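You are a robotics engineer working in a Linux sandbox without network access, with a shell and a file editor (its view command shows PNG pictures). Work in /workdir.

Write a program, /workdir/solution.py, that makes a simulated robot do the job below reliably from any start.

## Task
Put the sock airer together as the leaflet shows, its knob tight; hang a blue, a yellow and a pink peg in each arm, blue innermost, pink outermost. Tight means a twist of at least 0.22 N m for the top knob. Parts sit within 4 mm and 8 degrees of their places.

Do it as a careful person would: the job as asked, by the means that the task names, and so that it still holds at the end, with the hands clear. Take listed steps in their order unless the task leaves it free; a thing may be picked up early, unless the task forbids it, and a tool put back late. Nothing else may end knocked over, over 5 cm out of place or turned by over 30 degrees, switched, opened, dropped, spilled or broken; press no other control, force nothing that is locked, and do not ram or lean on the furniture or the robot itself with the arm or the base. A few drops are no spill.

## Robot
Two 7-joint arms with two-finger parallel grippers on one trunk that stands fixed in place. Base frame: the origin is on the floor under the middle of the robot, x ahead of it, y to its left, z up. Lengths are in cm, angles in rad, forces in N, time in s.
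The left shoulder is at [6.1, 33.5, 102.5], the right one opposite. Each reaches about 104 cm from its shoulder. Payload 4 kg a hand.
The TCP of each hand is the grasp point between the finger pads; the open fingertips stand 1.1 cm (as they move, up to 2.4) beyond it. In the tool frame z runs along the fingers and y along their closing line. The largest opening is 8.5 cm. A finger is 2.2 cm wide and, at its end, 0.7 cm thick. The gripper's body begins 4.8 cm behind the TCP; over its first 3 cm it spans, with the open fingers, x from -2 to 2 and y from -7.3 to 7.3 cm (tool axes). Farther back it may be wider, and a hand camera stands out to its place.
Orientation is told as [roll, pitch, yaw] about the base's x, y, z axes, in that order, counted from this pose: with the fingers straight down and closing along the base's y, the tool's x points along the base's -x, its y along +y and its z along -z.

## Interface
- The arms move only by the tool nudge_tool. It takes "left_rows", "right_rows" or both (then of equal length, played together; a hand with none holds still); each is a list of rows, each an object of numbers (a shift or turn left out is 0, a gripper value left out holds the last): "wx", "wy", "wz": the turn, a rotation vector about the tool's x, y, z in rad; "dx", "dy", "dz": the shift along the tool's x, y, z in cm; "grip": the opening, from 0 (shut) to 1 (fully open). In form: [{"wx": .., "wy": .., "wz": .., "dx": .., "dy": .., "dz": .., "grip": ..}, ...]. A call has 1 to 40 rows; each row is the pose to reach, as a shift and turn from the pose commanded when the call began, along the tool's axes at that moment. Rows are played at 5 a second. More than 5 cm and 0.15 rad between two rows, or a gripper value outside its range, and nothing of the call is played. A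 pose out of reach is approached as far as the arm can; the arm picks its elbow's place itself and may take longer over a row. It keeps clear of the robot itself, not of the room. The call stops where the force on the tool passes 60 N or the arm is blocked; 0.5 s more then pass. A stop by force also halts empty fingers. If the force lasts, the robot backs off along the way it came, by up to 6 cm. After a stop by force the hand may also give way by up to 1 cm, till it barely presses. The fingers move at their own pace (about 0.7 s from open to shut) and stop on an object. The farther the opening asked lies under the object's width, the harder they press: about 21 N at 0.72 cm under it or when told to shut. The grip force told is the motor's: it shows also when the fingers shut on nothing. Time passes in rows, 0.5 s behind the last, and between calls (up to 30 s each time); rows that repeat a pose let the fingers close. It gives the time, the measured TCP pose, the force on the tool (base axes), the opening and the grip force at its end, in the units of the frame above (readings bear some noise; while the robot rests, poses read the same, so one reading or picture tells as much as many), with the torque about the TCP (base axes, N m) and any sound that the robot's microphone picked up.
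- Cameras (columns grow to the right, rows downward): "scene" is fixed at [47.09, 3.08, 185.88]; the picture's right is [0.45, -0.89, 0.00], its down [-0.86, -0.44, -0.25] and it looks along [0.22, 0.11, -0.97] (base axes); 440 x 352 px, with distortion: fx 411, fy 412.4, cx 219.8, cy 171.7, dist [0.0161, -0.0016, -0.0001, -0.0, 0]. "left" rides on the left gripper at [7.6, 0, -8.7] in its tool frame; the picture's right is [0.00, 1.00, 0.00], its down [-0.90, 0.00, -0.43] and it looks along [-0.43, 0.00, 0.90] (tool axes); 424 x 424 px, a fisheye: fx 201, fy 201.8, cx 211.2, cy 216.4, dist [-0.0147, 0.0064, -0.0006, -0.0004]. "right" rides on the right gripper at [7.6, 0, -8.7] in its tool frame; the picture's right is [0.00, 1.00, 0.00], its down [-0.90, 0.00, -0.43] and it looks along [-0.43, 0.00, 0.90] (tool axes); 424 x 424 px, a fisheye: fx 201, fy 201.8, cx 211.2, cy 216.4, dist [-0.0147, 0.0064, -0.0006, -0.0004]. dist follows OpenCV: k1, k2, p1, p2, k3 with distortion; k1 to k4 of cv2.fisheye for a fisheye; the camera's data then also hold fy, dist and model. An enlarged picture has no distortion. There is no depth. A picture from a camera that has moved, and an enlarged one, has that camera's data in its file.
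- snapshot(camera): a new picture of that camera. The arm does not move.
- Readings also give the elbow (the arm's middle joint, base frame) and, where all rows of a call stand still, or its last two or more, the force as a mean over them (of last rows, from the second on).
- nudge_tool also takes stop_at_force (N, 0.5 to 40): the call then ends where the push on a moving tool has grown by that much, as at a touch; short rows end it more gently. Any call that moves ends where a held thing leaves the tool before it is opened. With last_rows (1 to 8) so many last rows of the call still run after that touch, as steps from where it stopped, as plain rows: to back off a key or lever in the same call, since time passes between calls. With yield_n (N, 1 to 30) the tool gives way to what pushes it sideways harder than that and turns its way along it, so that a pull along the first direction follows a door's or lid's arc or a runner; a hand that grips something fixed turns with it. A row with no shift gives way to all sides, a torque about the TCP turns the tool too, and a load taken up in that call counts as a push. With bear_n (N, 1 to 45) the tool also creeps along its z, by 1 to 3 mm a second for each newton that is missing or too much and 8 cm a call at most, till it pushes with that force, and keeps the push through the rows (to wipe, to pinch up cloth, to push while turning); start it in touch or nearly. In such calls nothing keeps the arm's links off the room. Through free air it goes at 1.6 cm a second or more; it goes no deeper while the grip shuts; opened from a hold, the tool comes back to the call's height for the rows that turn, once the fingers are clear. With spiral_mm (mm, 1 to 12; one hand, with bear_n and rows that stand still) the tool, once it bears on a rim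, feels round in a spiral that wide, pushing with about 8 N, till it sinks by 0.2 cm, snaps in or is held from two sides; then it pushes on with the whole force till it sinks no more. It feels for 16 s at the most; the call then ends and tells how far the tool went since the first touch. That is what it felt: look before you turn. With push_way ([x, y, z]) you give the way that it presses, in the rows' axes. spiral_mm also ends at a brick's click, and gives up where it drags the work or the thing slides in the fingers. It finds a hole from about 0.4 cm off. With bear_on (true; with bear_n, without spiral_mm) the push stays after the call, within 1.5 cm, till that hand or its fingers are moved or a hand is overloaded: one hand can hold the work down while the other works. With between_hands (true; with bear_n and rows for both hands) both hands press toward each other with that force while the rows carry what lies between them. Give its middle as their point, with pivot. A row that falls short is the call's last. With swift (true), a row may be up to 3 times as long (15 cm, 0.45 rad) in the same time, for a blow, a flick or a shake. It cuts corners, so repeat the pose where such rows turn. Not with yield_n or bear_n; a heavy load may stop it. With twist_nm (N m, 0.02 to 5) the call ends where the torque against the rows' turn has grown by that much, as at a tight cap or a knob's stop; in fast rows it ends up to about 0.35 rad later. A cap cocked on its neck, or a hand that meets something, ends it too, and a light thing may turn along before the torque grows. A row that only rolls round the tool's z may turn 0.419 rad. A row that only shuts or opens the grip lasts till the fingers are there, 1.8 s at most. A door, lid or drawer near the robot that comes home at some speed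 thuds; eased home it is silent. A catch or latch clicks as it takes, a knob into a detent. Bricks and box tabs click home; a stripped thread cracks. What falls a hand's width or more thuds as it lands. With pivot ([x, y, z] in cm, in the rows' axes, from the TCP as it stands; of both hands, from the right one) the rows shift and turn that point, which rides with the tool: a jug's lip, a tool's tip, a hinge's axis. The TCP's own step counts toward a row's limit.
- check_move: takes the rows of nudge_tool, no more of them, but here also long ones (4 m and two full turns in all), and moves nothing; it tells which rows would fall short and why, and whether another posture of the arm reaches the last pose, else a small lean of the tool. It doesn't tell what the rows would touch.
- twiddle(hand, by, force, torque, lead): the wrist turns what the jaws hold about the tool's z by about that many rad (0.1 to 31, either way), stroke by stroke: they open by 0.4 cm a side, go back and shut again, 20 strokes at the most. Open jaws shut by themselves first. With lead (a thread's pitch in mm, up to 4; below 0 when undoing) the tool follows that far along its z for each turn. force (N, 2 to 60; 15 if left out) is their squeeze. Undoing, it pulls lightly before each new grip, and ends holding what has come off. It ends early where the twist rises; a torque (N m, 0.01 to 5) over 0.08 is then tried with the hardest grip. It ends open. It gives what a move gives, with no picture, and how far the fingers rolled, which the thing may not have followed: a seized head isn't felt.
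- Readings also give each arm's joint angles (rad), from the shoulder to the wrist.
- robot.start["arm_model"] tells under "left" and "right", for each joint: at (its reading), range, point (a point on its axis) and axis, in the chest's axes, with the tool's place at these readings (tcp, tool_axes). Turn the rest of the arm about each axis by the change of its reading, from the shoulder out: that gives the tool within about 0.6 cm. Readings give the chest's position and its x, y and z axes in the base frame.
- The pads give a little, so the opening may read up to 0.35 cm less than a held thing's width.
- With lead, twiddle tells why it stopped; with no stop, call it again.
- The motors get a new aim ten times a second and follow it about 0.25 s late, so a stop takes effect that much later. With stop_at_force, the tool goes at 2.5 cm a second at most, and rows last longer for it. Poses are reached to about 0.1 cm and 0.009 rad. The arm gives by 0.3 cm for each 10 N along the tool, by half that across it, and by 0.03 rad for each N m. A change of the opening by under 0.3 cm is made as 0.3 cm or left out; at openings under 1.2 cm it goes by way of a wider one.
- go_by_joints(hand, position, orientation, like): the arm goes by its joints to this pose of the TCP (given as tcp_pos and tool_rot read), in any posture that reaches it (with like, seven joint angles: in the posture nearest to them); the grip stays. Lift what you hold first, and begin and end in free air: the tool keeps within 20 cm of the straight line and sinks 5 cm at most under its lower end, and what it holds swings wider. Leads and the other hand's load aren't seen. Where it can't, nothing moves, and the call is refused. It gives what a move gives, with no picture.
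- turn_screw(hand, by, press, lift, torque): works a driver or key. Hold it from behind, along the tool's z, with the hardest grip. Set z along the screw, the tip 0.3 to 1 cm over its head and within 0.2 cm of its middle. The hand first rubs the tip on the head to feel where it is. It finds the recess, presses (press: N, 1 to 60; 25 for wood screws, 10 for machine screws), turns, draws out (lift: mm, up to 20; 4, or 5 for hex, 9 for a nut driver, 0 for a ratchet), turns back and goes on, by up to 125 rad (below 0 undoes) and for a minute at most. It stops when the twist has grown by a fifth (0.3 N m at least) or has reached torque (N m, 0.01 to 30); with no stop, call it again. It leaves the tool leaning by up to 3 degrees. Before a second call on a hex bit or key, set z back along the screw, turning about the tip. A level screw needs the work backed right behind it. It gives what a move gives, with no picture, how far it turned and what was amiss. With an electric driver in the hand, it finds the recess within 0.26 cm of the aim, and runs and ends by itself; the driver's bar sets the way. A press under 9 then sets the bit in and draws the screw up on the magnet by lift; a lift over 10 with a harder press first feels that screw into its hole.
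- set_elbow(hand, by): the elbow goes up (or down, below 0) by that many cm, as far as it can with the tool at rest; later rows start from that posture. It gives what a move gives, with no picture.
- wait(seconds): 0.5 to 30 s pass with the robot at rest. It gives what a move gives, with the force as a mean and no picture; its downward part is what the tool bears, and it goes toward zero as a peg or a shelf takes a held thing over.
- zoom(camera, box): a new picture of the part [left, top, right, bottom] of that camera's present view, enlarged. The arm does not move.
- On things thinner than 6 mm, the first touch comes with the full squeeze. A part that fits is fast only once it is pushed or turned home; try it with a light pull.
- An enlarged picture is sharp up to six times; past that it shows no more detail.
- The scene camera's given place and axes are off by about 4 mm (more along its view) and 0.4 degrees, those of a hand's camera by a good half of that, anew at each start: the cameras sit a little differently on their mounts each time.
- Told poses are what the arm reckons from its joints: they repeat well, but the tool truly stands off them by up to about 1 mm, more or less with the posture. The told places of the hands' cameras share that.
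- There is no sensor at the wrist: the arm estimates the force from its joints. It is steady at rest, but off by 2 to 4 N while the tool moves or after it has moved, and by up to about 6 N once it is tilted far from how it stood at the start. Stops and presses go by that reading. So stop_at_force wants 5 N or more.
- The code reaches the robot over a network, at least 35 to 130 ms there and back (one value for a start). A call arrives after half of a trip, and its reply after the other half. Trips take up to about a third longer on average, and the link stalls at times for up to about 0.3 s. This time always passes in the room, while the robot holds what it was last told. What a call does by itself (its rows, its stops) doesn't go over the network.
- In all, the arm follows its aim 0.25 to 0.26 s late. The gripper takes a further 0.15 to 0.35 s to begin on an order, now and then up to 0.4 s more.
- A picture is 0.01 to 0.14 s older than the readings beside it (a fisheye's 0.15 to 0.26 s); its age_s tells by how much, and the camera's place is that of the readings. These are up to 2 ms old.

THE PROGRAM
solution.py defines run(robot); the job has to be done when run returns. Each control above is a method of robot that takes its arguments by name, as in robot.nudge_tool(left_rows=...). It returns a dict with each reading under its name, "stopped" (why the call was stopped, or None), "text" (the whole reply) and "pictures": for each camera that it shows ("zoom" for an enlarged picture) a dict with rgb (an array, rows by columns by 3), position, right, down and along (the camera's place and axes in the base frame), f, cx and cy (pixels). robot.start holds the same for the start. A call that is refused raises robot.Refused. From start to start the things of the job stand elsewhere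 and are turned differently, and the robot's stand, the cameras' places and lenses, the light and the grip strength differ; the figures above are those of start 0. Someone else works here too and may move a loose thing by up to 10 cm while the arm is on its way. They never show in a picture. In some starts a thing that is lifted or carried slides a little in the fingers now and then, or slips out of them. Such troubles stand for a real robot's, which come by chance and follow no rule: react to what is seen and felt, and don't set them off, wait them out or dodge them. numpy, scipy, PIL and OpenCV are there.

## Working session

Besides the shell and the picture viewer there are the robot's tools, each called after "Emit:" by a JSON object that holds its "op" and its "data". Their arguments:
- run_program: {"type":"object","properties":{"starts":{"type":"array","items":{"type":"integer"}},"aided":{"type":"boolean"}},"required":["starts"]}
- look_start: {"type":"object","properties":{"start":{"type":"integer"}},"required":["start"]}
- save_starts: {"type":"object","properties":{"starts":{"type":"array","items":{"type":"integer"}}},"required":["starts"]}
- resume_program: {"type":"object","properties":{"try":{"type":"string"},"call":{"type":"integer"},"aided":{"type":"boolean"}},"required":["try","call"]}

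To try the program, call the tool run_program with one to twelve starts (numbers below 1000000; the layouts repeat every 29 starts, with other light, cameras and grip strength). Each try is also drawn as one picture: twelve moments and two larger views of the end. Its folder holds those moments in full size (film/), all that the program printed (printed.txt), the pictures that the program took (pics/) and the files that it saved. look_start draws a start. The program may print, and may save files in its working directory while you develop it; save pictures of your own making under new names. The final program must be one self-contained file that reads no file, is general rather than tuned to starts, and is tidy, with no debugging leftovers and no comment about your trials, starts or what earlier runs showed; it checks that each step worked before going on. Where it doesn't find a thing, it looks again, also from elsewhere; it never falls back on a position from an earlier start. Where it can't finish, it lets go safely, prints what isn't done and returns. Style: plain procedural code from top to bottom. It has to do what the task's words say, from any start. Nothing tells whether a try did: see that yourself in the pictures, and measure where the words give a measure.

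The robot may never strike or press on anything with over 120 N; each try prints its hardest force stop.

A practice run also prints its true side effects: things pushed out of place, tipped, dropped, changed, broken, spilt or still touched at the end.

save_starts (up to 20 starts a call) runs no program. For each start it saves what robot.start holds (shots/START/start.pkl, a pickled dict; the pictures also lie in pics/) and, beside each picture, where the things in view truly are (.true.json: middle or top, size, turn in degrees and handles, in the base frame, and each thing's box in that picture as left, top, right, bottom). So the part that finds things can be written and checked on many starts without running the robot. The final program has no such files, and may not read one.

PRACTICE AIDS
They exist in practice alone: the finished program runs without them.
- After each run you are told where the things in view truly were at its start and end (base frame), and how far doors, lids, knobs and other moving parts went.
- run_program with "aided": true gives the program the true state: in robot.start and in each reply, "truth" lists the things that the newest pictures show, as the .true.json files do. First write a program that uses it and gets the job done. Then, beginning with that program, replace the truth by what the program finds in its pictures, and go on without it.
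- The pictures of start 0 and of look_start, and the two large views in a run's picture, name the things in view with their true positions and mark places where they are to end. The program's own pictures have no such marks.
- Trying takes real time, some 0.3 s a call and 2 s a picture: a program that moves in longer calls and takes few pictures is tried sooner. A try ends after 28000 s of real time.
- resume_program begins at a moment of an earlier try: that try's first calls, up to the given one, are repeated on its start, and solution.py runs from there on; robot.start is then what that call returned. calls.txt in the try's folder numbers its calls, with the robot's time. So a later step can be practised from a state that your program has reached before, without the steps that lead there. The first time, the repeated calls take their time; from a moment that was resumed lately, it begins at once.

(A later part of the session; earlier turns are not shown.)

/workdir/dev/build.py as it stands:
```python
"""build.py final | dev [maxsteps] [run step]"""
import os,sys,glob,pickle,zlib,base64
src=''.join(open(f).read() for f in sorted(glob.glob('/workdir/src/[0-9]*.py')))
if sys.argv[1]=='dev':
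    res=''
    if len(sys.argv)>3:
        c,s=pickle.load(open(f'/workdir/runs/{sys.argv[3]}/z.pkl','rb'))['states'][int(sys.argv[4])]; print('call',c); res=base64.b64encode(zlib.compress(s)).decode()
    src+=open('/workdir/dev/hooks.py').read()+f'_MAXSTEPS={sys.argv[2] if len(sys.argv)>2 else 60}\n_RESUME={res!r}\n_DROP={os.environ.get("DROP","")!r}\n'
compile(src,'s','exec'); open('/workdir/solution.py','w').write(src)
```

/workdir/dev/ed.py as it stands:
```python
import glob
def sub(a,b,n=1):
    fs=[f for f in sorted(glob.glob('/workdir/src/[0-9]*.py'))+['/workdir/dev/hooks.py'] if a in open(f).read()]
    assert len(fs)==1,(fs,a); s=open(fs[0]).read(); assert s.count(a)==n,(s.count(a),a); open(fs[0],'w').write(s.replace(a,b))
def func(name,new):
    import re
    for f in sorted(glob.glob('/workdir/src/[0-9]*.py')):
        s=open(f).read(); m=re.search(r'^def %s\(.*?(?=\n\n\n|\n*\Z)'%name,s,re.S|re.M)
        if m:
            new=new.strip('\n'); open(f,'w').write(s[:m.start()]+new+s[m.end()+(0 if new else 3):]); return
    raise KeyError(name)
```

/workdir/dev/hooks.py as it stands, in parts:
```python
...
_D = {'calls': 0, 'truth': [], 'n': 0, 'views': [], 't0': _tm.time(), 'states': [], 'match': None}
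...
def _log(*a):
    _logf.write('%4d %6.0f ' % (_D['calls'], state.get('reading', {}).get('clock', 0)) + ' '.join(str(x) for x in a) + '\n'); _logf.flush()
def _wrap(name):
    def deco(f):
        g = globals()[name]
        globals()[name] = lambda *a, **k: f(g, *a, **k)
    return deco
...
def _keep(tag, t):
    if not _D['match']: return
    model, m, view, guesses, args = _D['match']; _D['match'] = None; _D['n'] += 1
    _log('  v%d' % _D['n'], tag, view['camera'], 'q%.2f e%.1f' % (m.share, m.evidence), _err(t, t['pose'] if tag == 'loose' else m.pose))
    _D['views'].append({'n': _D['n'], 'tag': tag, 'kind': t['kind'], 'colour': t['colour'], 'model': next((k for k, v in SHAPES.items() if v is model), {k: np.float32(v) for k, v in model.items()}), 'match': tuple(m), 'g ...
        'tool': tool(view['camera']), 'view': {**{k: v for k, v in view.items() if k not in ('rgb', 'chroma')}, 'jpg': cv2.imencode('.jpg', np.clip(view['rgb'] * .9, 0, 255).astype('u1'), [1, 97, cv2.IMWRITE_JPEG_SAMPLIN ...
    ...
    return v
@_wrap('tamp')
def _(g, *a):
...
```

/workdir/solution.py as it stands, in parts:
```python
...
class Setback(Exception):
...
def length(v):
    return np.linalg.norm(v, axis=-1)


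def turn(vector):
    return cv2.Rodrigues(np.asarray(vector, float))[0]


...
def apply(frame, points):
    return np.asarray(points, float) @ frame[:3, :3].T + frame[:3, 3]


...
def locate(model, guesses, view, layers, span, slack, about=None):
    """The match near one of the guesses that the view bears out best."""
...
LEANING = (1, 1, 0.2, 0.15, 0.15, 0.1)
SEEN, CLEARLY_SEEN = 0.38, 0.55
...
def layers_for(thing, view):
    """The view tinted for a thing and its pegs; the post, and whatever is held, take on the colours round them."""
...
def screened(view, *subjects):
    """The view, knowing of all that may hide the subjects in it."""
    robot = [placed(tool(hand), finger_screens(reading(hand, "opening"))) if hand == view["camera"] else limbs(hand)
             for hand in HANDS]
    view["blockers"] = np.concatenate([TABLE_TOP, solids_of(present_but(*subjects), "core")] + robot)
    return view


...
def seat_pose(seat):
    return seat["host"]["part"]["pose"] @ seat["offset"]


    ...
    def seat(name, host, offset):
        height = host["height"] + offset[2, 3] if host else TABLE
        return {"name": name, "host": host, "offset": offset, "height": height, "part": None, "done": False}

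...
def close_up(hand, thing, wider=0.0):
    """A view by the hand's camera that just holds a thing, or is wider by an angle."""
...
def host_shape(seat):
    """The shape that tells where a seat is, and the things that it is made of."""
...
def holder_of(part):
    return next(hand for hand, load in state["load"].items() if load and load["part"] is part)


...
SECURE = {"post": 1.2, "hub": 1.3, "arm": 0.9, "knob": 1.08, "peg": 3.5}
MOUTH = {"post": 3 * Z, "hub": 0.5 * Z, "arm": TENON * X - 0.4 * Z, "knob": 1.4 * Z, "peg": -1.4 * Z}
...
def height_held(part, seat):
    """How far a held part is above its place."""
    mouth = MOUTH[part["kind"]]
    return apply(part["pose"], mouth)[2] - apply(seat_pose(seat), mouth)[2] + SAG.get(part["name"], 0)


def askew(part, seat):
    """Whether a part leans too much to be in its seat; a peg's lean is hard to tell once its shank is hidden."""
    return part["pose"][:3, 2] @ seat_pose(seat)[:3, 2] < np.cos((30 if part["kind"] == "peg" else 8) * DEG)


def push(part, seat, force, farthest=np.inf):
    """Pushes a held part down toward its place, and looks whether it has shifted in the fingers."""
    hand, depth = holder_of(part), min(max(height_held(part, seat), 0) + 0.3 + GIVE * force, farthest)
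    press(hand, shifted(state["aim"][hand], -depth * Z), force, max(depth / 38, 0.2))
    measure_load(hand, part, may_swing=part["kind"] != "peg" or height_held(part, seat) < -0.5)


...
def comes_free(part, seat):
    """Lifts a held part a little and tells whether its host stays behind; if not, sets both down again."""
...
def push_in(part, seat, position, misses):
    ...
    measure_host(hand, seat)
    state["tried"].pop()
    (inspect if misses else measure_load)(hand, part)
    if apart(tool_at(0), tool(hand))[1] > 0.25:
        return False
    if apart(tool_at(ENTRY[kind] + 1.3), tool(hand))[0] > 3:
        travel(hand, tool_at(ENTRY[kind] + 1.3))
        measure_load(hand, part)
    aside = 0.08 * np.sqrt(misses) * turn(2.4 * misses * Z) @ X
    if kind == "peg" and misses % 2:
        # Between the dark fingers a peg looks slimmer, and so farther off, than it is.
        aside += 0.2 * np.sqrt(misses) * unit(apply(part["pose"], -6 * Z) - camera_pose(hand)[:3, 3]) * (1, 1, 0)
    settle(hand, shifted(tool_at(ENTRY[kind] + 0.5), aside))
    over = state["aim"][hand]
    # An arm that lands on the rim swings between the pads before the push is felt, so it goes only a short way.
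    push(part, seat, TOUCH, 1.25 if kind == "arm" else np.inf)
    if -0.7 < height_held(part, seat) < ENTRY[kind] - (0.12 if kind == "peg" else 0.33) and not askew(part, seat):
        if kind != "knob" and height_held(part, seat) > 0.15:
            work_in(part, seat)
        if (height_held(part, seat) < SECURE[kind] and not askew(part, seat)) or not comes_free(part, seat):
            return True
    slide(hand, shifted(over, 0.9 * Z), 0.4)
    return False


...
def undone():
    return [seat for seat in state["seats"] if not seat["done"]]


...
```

View /workdir/pics/b.png

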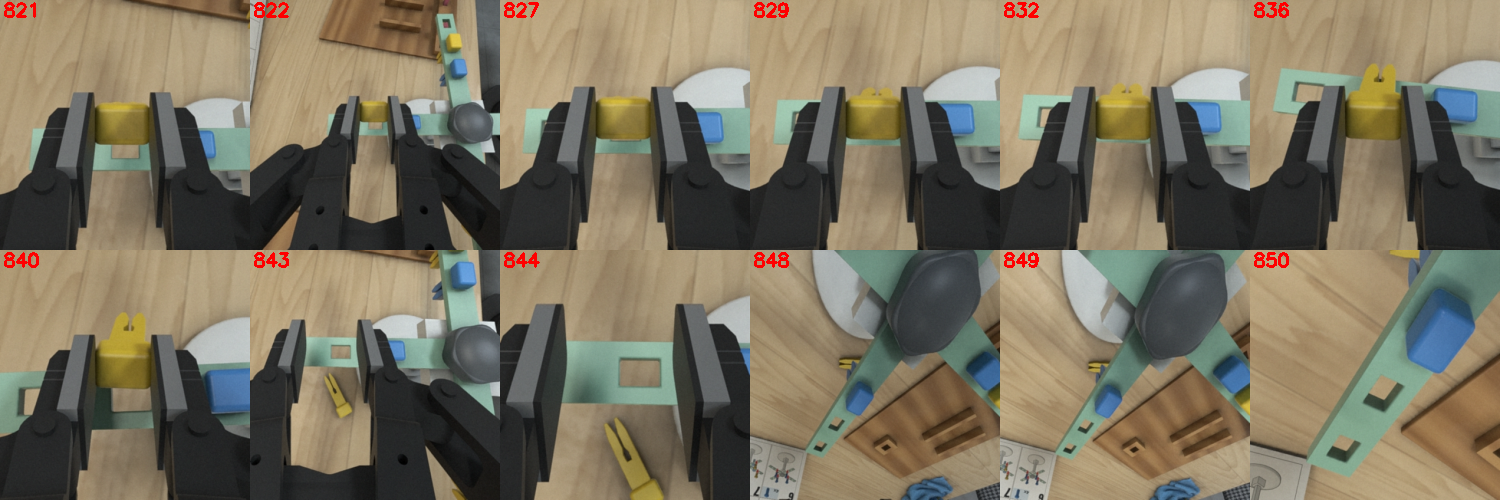

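```bash
cd /workdir; rm -rf runs/*/pics; python - <<'E'
import sys; sys.path.insert(0,'dev')
from ed import *
sub('''def push(part, seat, force, farthest=np.inf):''','''def beside(part, seat):
    """Whether a peg that has wandered sideways is next to its arm, rather than having taken the arm along."""
    mouth = apply(part["pose"], MOUTH["peg"])
    if part["kind"] != "peg" or length((mouth - seat_pose(seat)[:3, 3])[:2]) < 0.8:
        return False
    model, pieces = host_shape(seat)
    view = screened(close_up(holder_of(part), pieces[0]), *pieces)
    arm = locate(model, [pieces[0]["pose"]], view, layers_for(pieces[0], view), 1.5, LEANING)
    return arm.share > SEEN and length((mouth - apply(arm.pose @ seat["offset"], MOUTH["peg"]))[:2]) > 1.1


def push(part, seat, force, farthest=np.inf):''')
sub('''        if (height_held(part, seat) < SECURE[kind] and not askew(part, seat)) or not comes_free(part, seat):
''','''        seated = height_held(part, seat) < SECURE[kind] and not askew(part, seat) and not beside(part, seat)
        if seated or not comes_free(part, seat):
''')
h=open('dev/hooks.py').read()
if 'beside' not in h:
    h=h.replace("@_wrap('tamp')","""@_wrap('beside')
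def _(g, p, s):
    _D['match'] = None; r = g(p, s)
    if _D['match']:
        m = _D['match'][1]; u = apply(p['pose'], MOUTH['peg']); _keep('beside', s['host']['part'])
        _log('  BESIDE', r, '%.2f -> %.2f' % (length((u - seat_pose(s)[:3, 3])[:2]), length((u - apply(m.pose @ s['offset'], MOUTH['peg']))[:2])))
    return r
@_wrap('tamp')""")
    open('dev/hooks.py','w').write(h)
E
grep -n "STEP" runs/059_start365/log.txt | tail -6 | cut -c1-60; python dev/build.py dev 60 059_start365 25; python - <<'E'
s=open('/workdir/solution.py').read()
a='    aside = 0.08 * np.sqrt(misses) * turn(2.4 * misses * Z) @ X\n'; assert a in s
s=s.replace(a,a+'    aside = aside + (misses == 0) * {5: 1.75, 4: -1.75, 3: 1.75}.get(len(undone()), 0) * seat_pose(seat)[:3, 1]\n')
open('/workdir/solution.py','w').write(s)
E
```

```text
419: 972   1518 STEP 24 yellow peg 2 real 2400 cpu 386
442:1003   1565 STEP 25 yellow peg 1 real 2483 cpu 391
466:1033   1617 STEP 26 pink peg 4 real 2583 cpu 394
494:1066   1670 STEP 27 pink peg 3 real 2683 cpu 399
530:1105   1726 STEP 28 pink peg 2 real 2795 cpu 404
553:1138   1778 STEP 29 pink peg 1 real 2880 cpu 408
call 1003
```

Emit:
{"op": "resume_program", "data": {"try": "059_start365", "call": 1003}}

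```text
start 365: the program ran to its end; ended at 4746 s after 2208 calls; force stops 0; side effects: airer arm on the floor; picture: runs/060_start365/film.png
truly, at the start (base frame, cm): airer foot middle [65.1, 19.0, 74.6], turned -49.0 degrees; square post middle [85.0, 46.1, 81.8], turned -81.0 degrees; square hub middle [80.6, -8.0, 74.0], turned -81.0 degrees; slotted arm middle [68.7, 51.3, 74.7], turned -81.0 degrees; slotted arm middle [74.2, 52.2, 74.7], turned -81.0 degrees; slotted arm middle [65.4, -11.1, 74.7], turned -91.0 degrees; slotted arm middle [71.1, -24.9, 73.3], turned -40.0 degrees; pink airer peg middle [60.1, 57.7, 75.9], turned -81.0 degrees; blue airer peg middle [60.8, 53.5, 75.9], turned -81.0 degrees; yellow airer peg middle [61.5, 49.4, 75.9], turned -81.0 degrees; yellow airer peg middle [62.1, 45.2, 75.9], turned -81.0 degrees; pink airer peg middle [62.8, 41.1, 75.9], turned -81.0 degrees; blue airer peg middle [63.5, 37.0, 75.9], turned -81.0 degrees; yellow airer peg middle [58.0, -3.3, 75.9], turned -91.0 degrees; pink airer peg middle [58.0, -7.5, 75.9], turned -91.0 degrees; blue airer peg middle [57.9, -11.7, 75.9], turned -91.0 degrees
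truly, at the end (base frame, cm): airer foot middle [65.1, 19.0, 74.6], turned -49.0 degrees; square post middle [65.0, 19.1, 83.2], turned -139.0 degrees; square hub middle [65.0, 19.1, 88.8], turned 131.0 degrees; slotted arm middle [58.9, 13.9, 89.2], turned -139.0 degrees; slotted arm middle [26.5, -4.1, 1.4], turned 127.0 degrees; slotted arm middle [71.0, 24.4, 89.2], turned 41.0 degrees; slotted arm middle [59.7, 25.2, 88.9], turned 131.0 degrees; pink airer peg middle [60.1, 57.7, 75.9], turned -81.0 degrees; blue airer peg middle [60.8, 53.5, 75.9], turned -81.0 degrees; yellow airer peg middle [61.5, 49.4, 75.9], turned -81.0 degrees; yellow airer peg middle [62.1, 45.2, 75.9], turned -81.0 degrees; pink airer peg middle [62.8, 41.1, 75.9], turned -81.0 degrees; blue airer peg middle [63.6, 37.2, 76.0], turned -80.0 degrees; yellow airer peg middle [58.6, 26.4, 89.0], turned 131.0 degrees; pink airer peg middle [58.0, -7.5, 75.9], turned -91.0 degrees; blue airer peg middle [60.8, 23.8, 89.1], turned 131.0 degrees
Trying again: the arm is not in its place.
Trying again: the arm is not in its place.
Trying again: the arm is not in its place.
Trying again: no hand can take the arm.
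Trying again: no hand can take the arm.
Trying again: the blue peg has to be taken anew.
Trying again: the arm is not in its place.
Trying again: the arm is not in its place.
Trying again: the arm is not in its place.
Trying again: the hub is not in its place.
Trying again: the hub is not in its place.
Trying again: the hub is not in its place.
Trying again: the arm is not in its place.
Trying again: no arm is to be seen.
Trying again: no arm is to be seen.
Trying again: no arm is to be seen.
Trying again: no arm is to be seen.
Trying again: no arm is to be seen.
Trying again: no arm is to be seen.
Trying again: the arm is not where it was.
Trying again: no arm is to be seen.
Trying again: no arm is to be seen.
Trying again: no arm is to be seen.
Trying again: no arm is to be seen.
Trying again: no arm is to be seen.
Trying again: no arm is to be seen.
Not done: arm, knob, blue peg, blue peg, blue peg, blue peg, yellow peg, yellow peg, yellow peg, yellow peg, pink peg, pink peg, pink peg, pink peg
```

```bash
cd /workdir; cp solution.py dev/solution_060_test.py; cp dev/solution_058.py solution.py; head -14 runs/060_start365/log.txt | cut -c1-170; head -3 runs/060_start365/calls.txt; ls runs/060_start365/film | tr '\n' ' '; sed -n '/^_run = run/,$p;/^def run/,$p' dev/hooks.py | head -20 | cut -c1-200; python - <<'E'
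import glob,cv2,numpy as np
fs=sorted(glob.glob('runs/060_start365/film/*.png'))
cv2.imwrite('pics/b.png',np.hstack([cv2.imread(f)[:,70:570] for f in (fs[0],fs[1],fs[-1])]))
E
```

```text
   4   1414 STEP 0 yellow peg 1 real 1467 cpu 3
   4   1414 way yellow peg left cost 2.6  g4 at [-0.98  0.    1.32] z [ 0.5   0.   -0.87] y [0. 1. 0.] hold 0.4
   4   1414   CONTORTED left [ 0.22  1.55  2.19  0.52 -1.48  1.36 -3.06] [0.02 1.22 0.   0.5  0.   1.17 2.85]
   4   1414   route left n [17, 98, 31] room 2.4 (2.4 2.5) strain [0.8, 1.4, 1.4] cpu 0.1
   5   1416   SHORT left [ 68.45  14.44 112.  ] [ 80.98  42.78 101.38] angle 2.32 [ 0.43  1.45  2.25  0.7  -1.41  1.55 -2.96] [69.45  1.32  0.66  2.77] clock: 1415.7 left
   6   1423   ! go_by_joints left None None  [57.63, -13.24, 111.99] F [0.6, 2.8, 2.3] M [-0.24, 0.09, -0.22]
  10   1427   v1 loose left q0.53 e1.9 yellow peg#10 [ 57.74 -24.37  75.9 ] y-89.6 t0.2
  14   1434   press None left [ 0.05 -0.04 -0.03] F [-0.6  2.8  2.9] 
  15   1434   v2 loose left q0.41 e0.7 yellow peg#10 [ 57.66 -24.38  75.91] y-91.2 t3.6
  18   1439   v3 load left q0.67 e4.0 yellow peg#10 [ 57.75 -24.67  78.6 ] y-89.1 t9.0
  18   1439      moved in hand [ 0.03 -0.    0.07] [-0.04 -5.82  0.02] op 1.4
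  18   1439 way yellow peg left cost 1.1  g0 at [-0.56  0.    1.52] z [ 0.36 -0.   -0.93] y [-0.  1. -0.] hold 0.4
  22   1452   v4 host left q0.04 e-15.6 arm#19 [71.86 23.58 89.3 ] y42.6 t0.0
  22   1452 PRINT Trying again: the arm is not in its place.
1 9.2 s go_by_joints
2 10.2 s wait
3 17.9 s go_by_joints
00_0s.png 01_129s.png 02_220s.png 03_441s.png 04_859s.png 05_1178s.png 06_1585s.png 07_1948s.png 08_2702s.png 09_3714s.png 10_4133s.png 11_4746s.png 
```

View /workdir/pics/b.png

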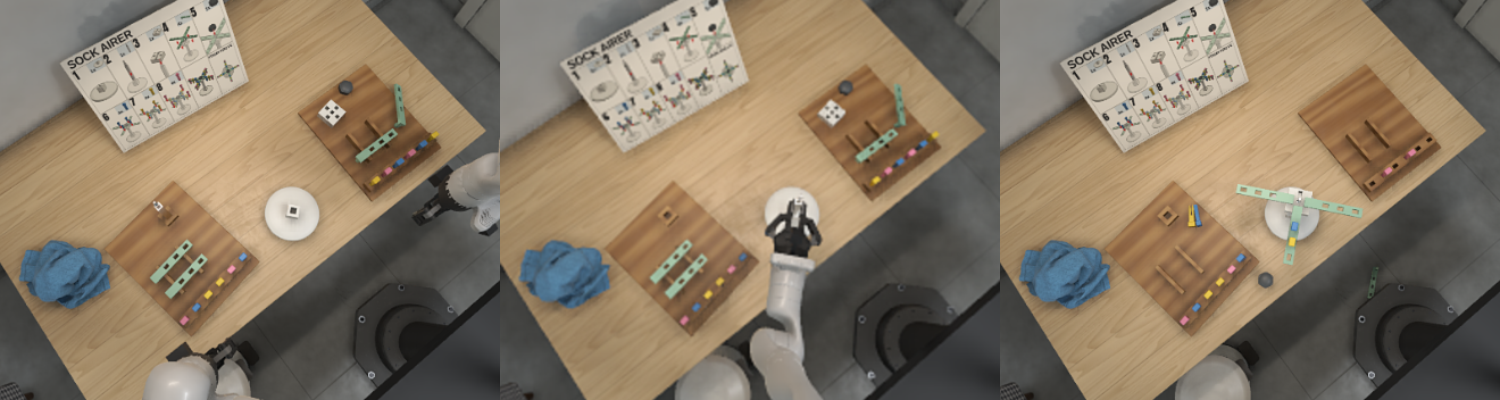

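```bash
cd /workdir; rm -rf runs/060_start365/pics; grep -c BESIDE runs/060_start365/log.txt; paste <(awk '{print $1,$2,$4}' runs/059_start365/calls.txt) <(awk '{print $2,$4}' runs/060_start365/calls.txt) | awk 'NR%120==0 && NR<1004' ; python - <<'E'
import glob,cv2,numpy as np
fs=sorted(glob.glob('runs/060_start365/film/*.png'))
cv2.imwrite('pics/b.png',np.hstack([cv2.imread(f)[:,70:570] for f in fs[3:6]]))
E
```

```text
2
120 184.0 zoom	183.9 zoom
240 388.8 nudge_tool	386.9 nudge_tool
360 566.3 zoom	565.3 zoom
480 698.4 nudge_tool	697.4 nudge_tool
600 819.5 zoom	818.3 zoom
720 972.2 zoom	971.1 zoom
840 1309.7 zoom	1152.9 zoom
960 1503.3 nudge_tool	1334.1 nudge_tool
```

View /workdir/pics/b.png

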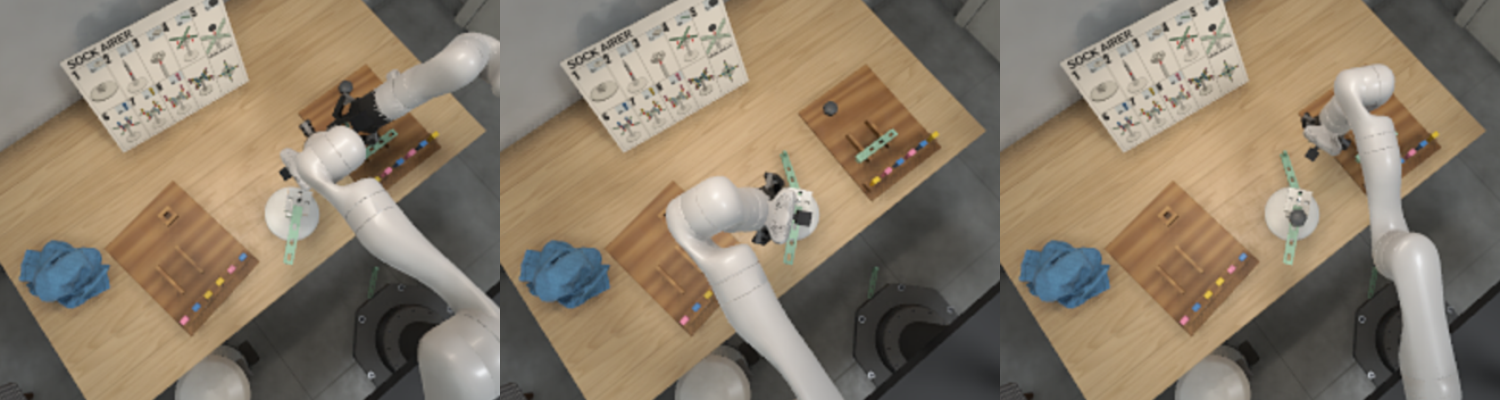

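```bash
cd /workdir; grep BESIDE runs/060_start365/log.txt; python dev/build.py dev; python - <<'E'
s=open('/workdir/solution.py').read()
a='    aside = 0.08 * np.sqrt(misses) * turn(2.4 * misses * Z) @ X\n'; assert a in s
s=s.replace(a,a+'    aside = aside + _AIM_OFF.pop(len(undone()), 0) * seat_pose(seat)[:3, 1]\n')+'_AIM_OFF = {12: 1.75, 7: -1.75, 6: 1.75, 3: -1.75}\n'
open('/workdir/solution.py','w').write(s)
E
```

```text
 489   2099   BESIDE False 1.49 -> 0.95
 520   2149   BESIDE True 1.80 -> 1.65
```

Emit:
{"op": "run_program", "data": {"starts": [365,363]}}

```text
start 365: the program ran to its end; ended at 1431 s after 789 calls; force stops 0; side effects: none; picture: runs/061_start365/film.png
truly, at the start (base frame, cm): airer foot middle [65.1, 19.0, 74.6], turned -49.0 degrees; square post middle [85.0, 46.1, 81.8], turned -81.0 degrees; square hub middle [80.6, -8.0, 74.0], turned -81.0 degrees; slotted arm middle [68.7, 51.3, 74.7], turned -81.0 degrees; slotted arm middle [74.2, 52.2, 74.7], turned -81.0 degrees; slotted arm middle [65.4, -11.1, 74.7], turned -91.0 degrees; slotted arm middle [71.1, -24.9, 73.3], turned -40.0 degrees; pink airer peg middle [60.1, 57.7, 75.9], turned -81.0 degrees; blue airer peg middle [60.8, 53.5, 75.9], turned -81.0 degrees; yellow airer peg middle [61.5, 49.4, 75.9], turned -81.0 degrees; yellow airer peg middle [62.1, 45.2, 75.9], turned -81.0 degrees; pink airer peg middle [62.8, 41.1, 75.9], turned -81.0 degrees; blue airer peg middle [63.5, 37.0, 75.9], turned -81.0 degrees; yellow airer peg middle [58.0, -3.3, 75.9], turned -91.0 degrees; pink airer peg middle [58.0, -7.5, 75.9], turned -91.0 degrees; blue airer peg middle [57.9, -11.7, 75.9], turned -91.0 degrees
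truly, at the end (base frame, cm): airer foot middle [65.1, 19.0, 74.6], turned -49.0 degrees; square post middle [65.1, 19.0, 83.1], turned -139.0 degrees; square hub middle [65.1, 19.0, 88.8], turned -50.0 degrees; slotted arm middle [60.0, 25.2, 89.3], turned 129.0 degrees; slotted arm middle [59.0, 13.8, 89.3], turned -140.0 degrees; slotted arm middle [71.3, 24.1, 89.3], turned 40.0 degrees; slotted arm middle [70.3, 12.8, 89.3], turned -50.0 degrees; pink airer peg middle [55.0, 10.4, 89.1], turned -140.0 degrees; blue airer peg middle [61.2, 23.8, 89.1], turned 129.0 degrees; yellow airer peg middle [59.0, 26.5, 89.2], turned 130.0 degrees; yellow airer peg middle [57.7, 12.7, 89.1], turned -140.0 degrees; pink airer peg middle [56.8, 29.2, 89.2], turned -51.0 degrees; blue airer peg middle [60.4, 15.0, 89.1], turned 40.0 degrees; yellow airer peg middle [71.4, 11.5, 89.1], turned -50.0 degrees; pink airer peg middle [75.3, 27.4, 89.2], turned 40.0 degrees; blue airer peg middle [69.1, 14.2, 89.1], turned -50.0 degrees
The sock airer is complete.

start 363: the program ran to its end; ended at 1550 s after 902 calls; force stops 0; side effects: none; picture: runs/061_start363/film.png
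truly, at the start (base frame, cm): airer foot middle [76.2, 23.2, 74.6], turned 135.0 degrees; square post middle [85.2, 46.4, 81.8], turned -95.0 degrees; square hub middle [86.6, -0.7, 74.0], turned 3.0 degrees; slotted arm middle [75.0, 43.1, 73.4], turned -2.0 degrees; slotted arm middle [71.8, 55.8, 73.8], turned -13.0 degrees; slotted arm middle [70.1, -7.2, 74.7], turned 86.0 degrees; slotted arm middle [81.5, -19.7, 73.4], turned -174.0 degrees; pink airer peg middle [63.9, 63.7, 75.9], turned -95.0 degrees; blue airer peg middle [63.5, 59.5, 75.9], turned -95.0 degrees; yellow airer peg middle [63.2, 55.3, 75.9], turned -95.0 degrees; yellow airer peg middle [62.8, 51.1, 75.9], turned -95.0 degrees; pink airer peg middle [62.5, 47.0, 75.9], turned -95.0 degrees; blue airer peg middle [62.2, 42.8, 75.9], turned -95.0 degrees; yellow airer peg middle [64.5, 2.3, 75.9], turned -93.0 degrees; pink airer peg middle [64.3, -1.9, 75.9], turned -93.0 degrees; blue airer peg middle [64.1, -6.1, 75.9], turned -93.0 degrees
truly, at the end (base frame, cm): airer foot middle [66.6, 22.3, 74.6], turned 101.0 degrees; square post middle [66.6, 22.3, 83.1], turned -169.0 degrees; square hub middle [66.6, 22.3, 88.8], turned -80.0 degrees; slotted arm middle [74.5, 23.7, 89.3], turned 10.0 degrees; slotted arm middle [68.0, 14.4, 89.3], turned -80.0 degrees; slotted arm middle [65.4, 30.2, 89.3], turned 99.0 degrees; slotted arm middle [58.7, 20.9, 89.3], turned -169.0 degrees; pink airer peg middle [64.6, 35.4, 89.1], turned 99.0 degrees; blue airer peg middle [60.6, 21.2, 89.1], turned -169.0 degrees; yellow airer peg middle [57.1, 20.6, 89.1], turned -170.0 degrees; yellow airer peg middle [76.2, 24.0, 89.1], turned -170.0 degrees; pink airer peg middle [53.7, 19.9, 89.1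], turned -170.0 degrees; blue airer peg middle [65.7, 28.4, 89.1], turned 99.0 degrees; yellow airer peg middle [65.2, 31.9, 89.1], turned -81.0 degrees; pink airer peg middle [68.9, 9.3, 89.1], turned -80.0 degrees; blue airer peg middle [72.7, 23.3, 89.1], turned 10.0 degrees
Trying again: the hub is not where it was.
Trying again: the yellow peg left the left hand.
The sock airer is complete.
```

```bash
cd /workdir; rm -rf runs/*/pics; python dev/build.py final; grep -h -B1 BESIDE runs/061_*/log.txt | grep -v '^--' | cut -c1-70 | paste - - ; grep -B6 -A6 "BESIDE False" runs/060_start365/log.txt | grep -v "moved in" | cut -c1-130
```

```text
 439    873   v100 beside left q0.70 e7.3 arm#17 [58.83 21.03 89.28] y	 439    873   BESIDE True 1.78 -> 1.79
 656   1178   v162 beside left q0.64 e8.5 arm#18 [65.34 30.18 89.2 ] y	 656   1178   BESIDE True 1.80 -> 1.75
 705   1252   v178 beside left q0.52 e3.0 arm#20 [68.04 14.54 89.29] y	 705   1252   BESIDE True 1.80 -> 1.72
 819   1426   v214 beside left q0.67 e11.7 arm#18 [65.35 30.25 89.17] 	 819   1426   BESIDE True 1.76 -> 1.78
 363    768   v90 beside left q0.78 e7.9 arm#17 [60.06 25.13 89.32] y1	 363    768   BESIDE True 1.69 -> 1.65
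 534   1037   v146 beside left q0.77 e11.2 arm#18 [58.84 13.65 89.21] 	 534   1037   BESIDE True 1.71 -> 1.73
 581   1107   v161 beside left q0.74 e12.3 arm#20 [70.38 12.64 89.28] 	 581   1107   BESIDE True 1.80 -> 1.76
 691   1283   v196 beside left q0.62 e9.5 arm#17 [59.92 25.24 89.18] y	 691   1283   BESIDE True 1.77 -> 1.81
 483   2092   v89 load left q0.45 e1.1 blue peg#6 [70.8  23.25 90.99] y40.2 t5.4
 486   2099   press None left [0.28 0.08 1.55] F [-4.4  0.4  9.5] off seat [ 1.4   0.25 -0.82]
 488   2099   v90 load left q0.63 e2.1 blue peg#6 [70.35 22.72 88.42] y38.8 t21.5
 489   2099   v91 beside left q0.35 e0.4 arm#19 [71.63 24.21 89.3 ] y39.9 t3.4
 489   2099   BESIDE False 1.49 -> 0.95
 492   2104   v92 host left q0.59 e9.8 arm#19 [71.15 24.37 89.29] y40.9 t0.1
 493   2104   v93 seated left q0.68 e2.2 blue peg#6 [69.79 23.17 88.71] y41.1 t2.1
 493   2104   rise 0.00
 493   2104 STEP 8 yellow peg 1 real 2780 cpu 193
 493   2104 way yellow peg left cost 1.7  g7 at [-0.51  0.    1.36] z [ 0.26  0.   -0.97] y [-0. -1. -0.] hold 0.3
 496   2112   v94 loose left q0.69 e2.6 yellow peg#10 [57.96 -3.34 75.87] y-90.4 t0.2
```

```bash
cd /workdir; diff dev/solution_058.py solution.py | grep '^>' | cut -c1-130; grep -c "_AIM_OFF\|_log\|pickle\|open(" solution.py; awk 'length>120' solution.py | wc -l; cp solution.py dev/solution_062.py; cp -r src dev/src_062
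```

```text
>     for part in first["things"]:
>         if part["kind"] != "board":
>             blot(first, layers, grown(solids_of([part]), 2.0 if part["colour"] == colour else 0.0))
> def passing_costs(part, after):
>             onward = after[1 - side] if passes == 1 else passing_costs(part, after[side])
>     table = state["grasps"][part["kind"]]
> def beside(part, seat):
>     """Whether a peg that has wandered sideways is next to its arm, rather than having taken the arm along."""
>     mouth = apply(part["pose"], MOUTH["peg"])
>     if part["kind"] != "peg" or length((mouth - seat_pose(seat)[:3, 3])[:2]) < 0.8:
>         return False
>     model, pieces = host_shape(seat)
>     view = screened(close_up(holder_of(part), pieces[0]), *pieces)
>     arm = locate(model, [pieces[0]["pose"]], view, layers_for(pieces[0], view), 1.5, LEANING)
>     return arm.share > SEEN and length((mouth - apply(arm.pose @ seat["offset"], MOUTH["peg"]))[:2]) > 1.1
> 
> 
>         seated = height_held(part, seat) < SECURE[kind] and not askew(part, seat) and not beside(part, seat)
>         if seated or not comes_free(part, seat):
>     seen = height_in_seat(hand, part, seat) if kind == "peg" else 0
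>     if np.isinf(seen):
>     for force, enough in [(30, FLUSH if seen < FLUSH else 0)] + [(34, HOME)] * 3:
>     """Surveys the table with the hands aside; a missing part is also sought from nearby, each time from elsewhere."""
>     spots = collections.deque(itertools.product(HANDS, (28, 8), (8, 26)))
>     spots.rotate(3 * (attempt - 1))
>     for hand, x, y in spots:
0
0
```

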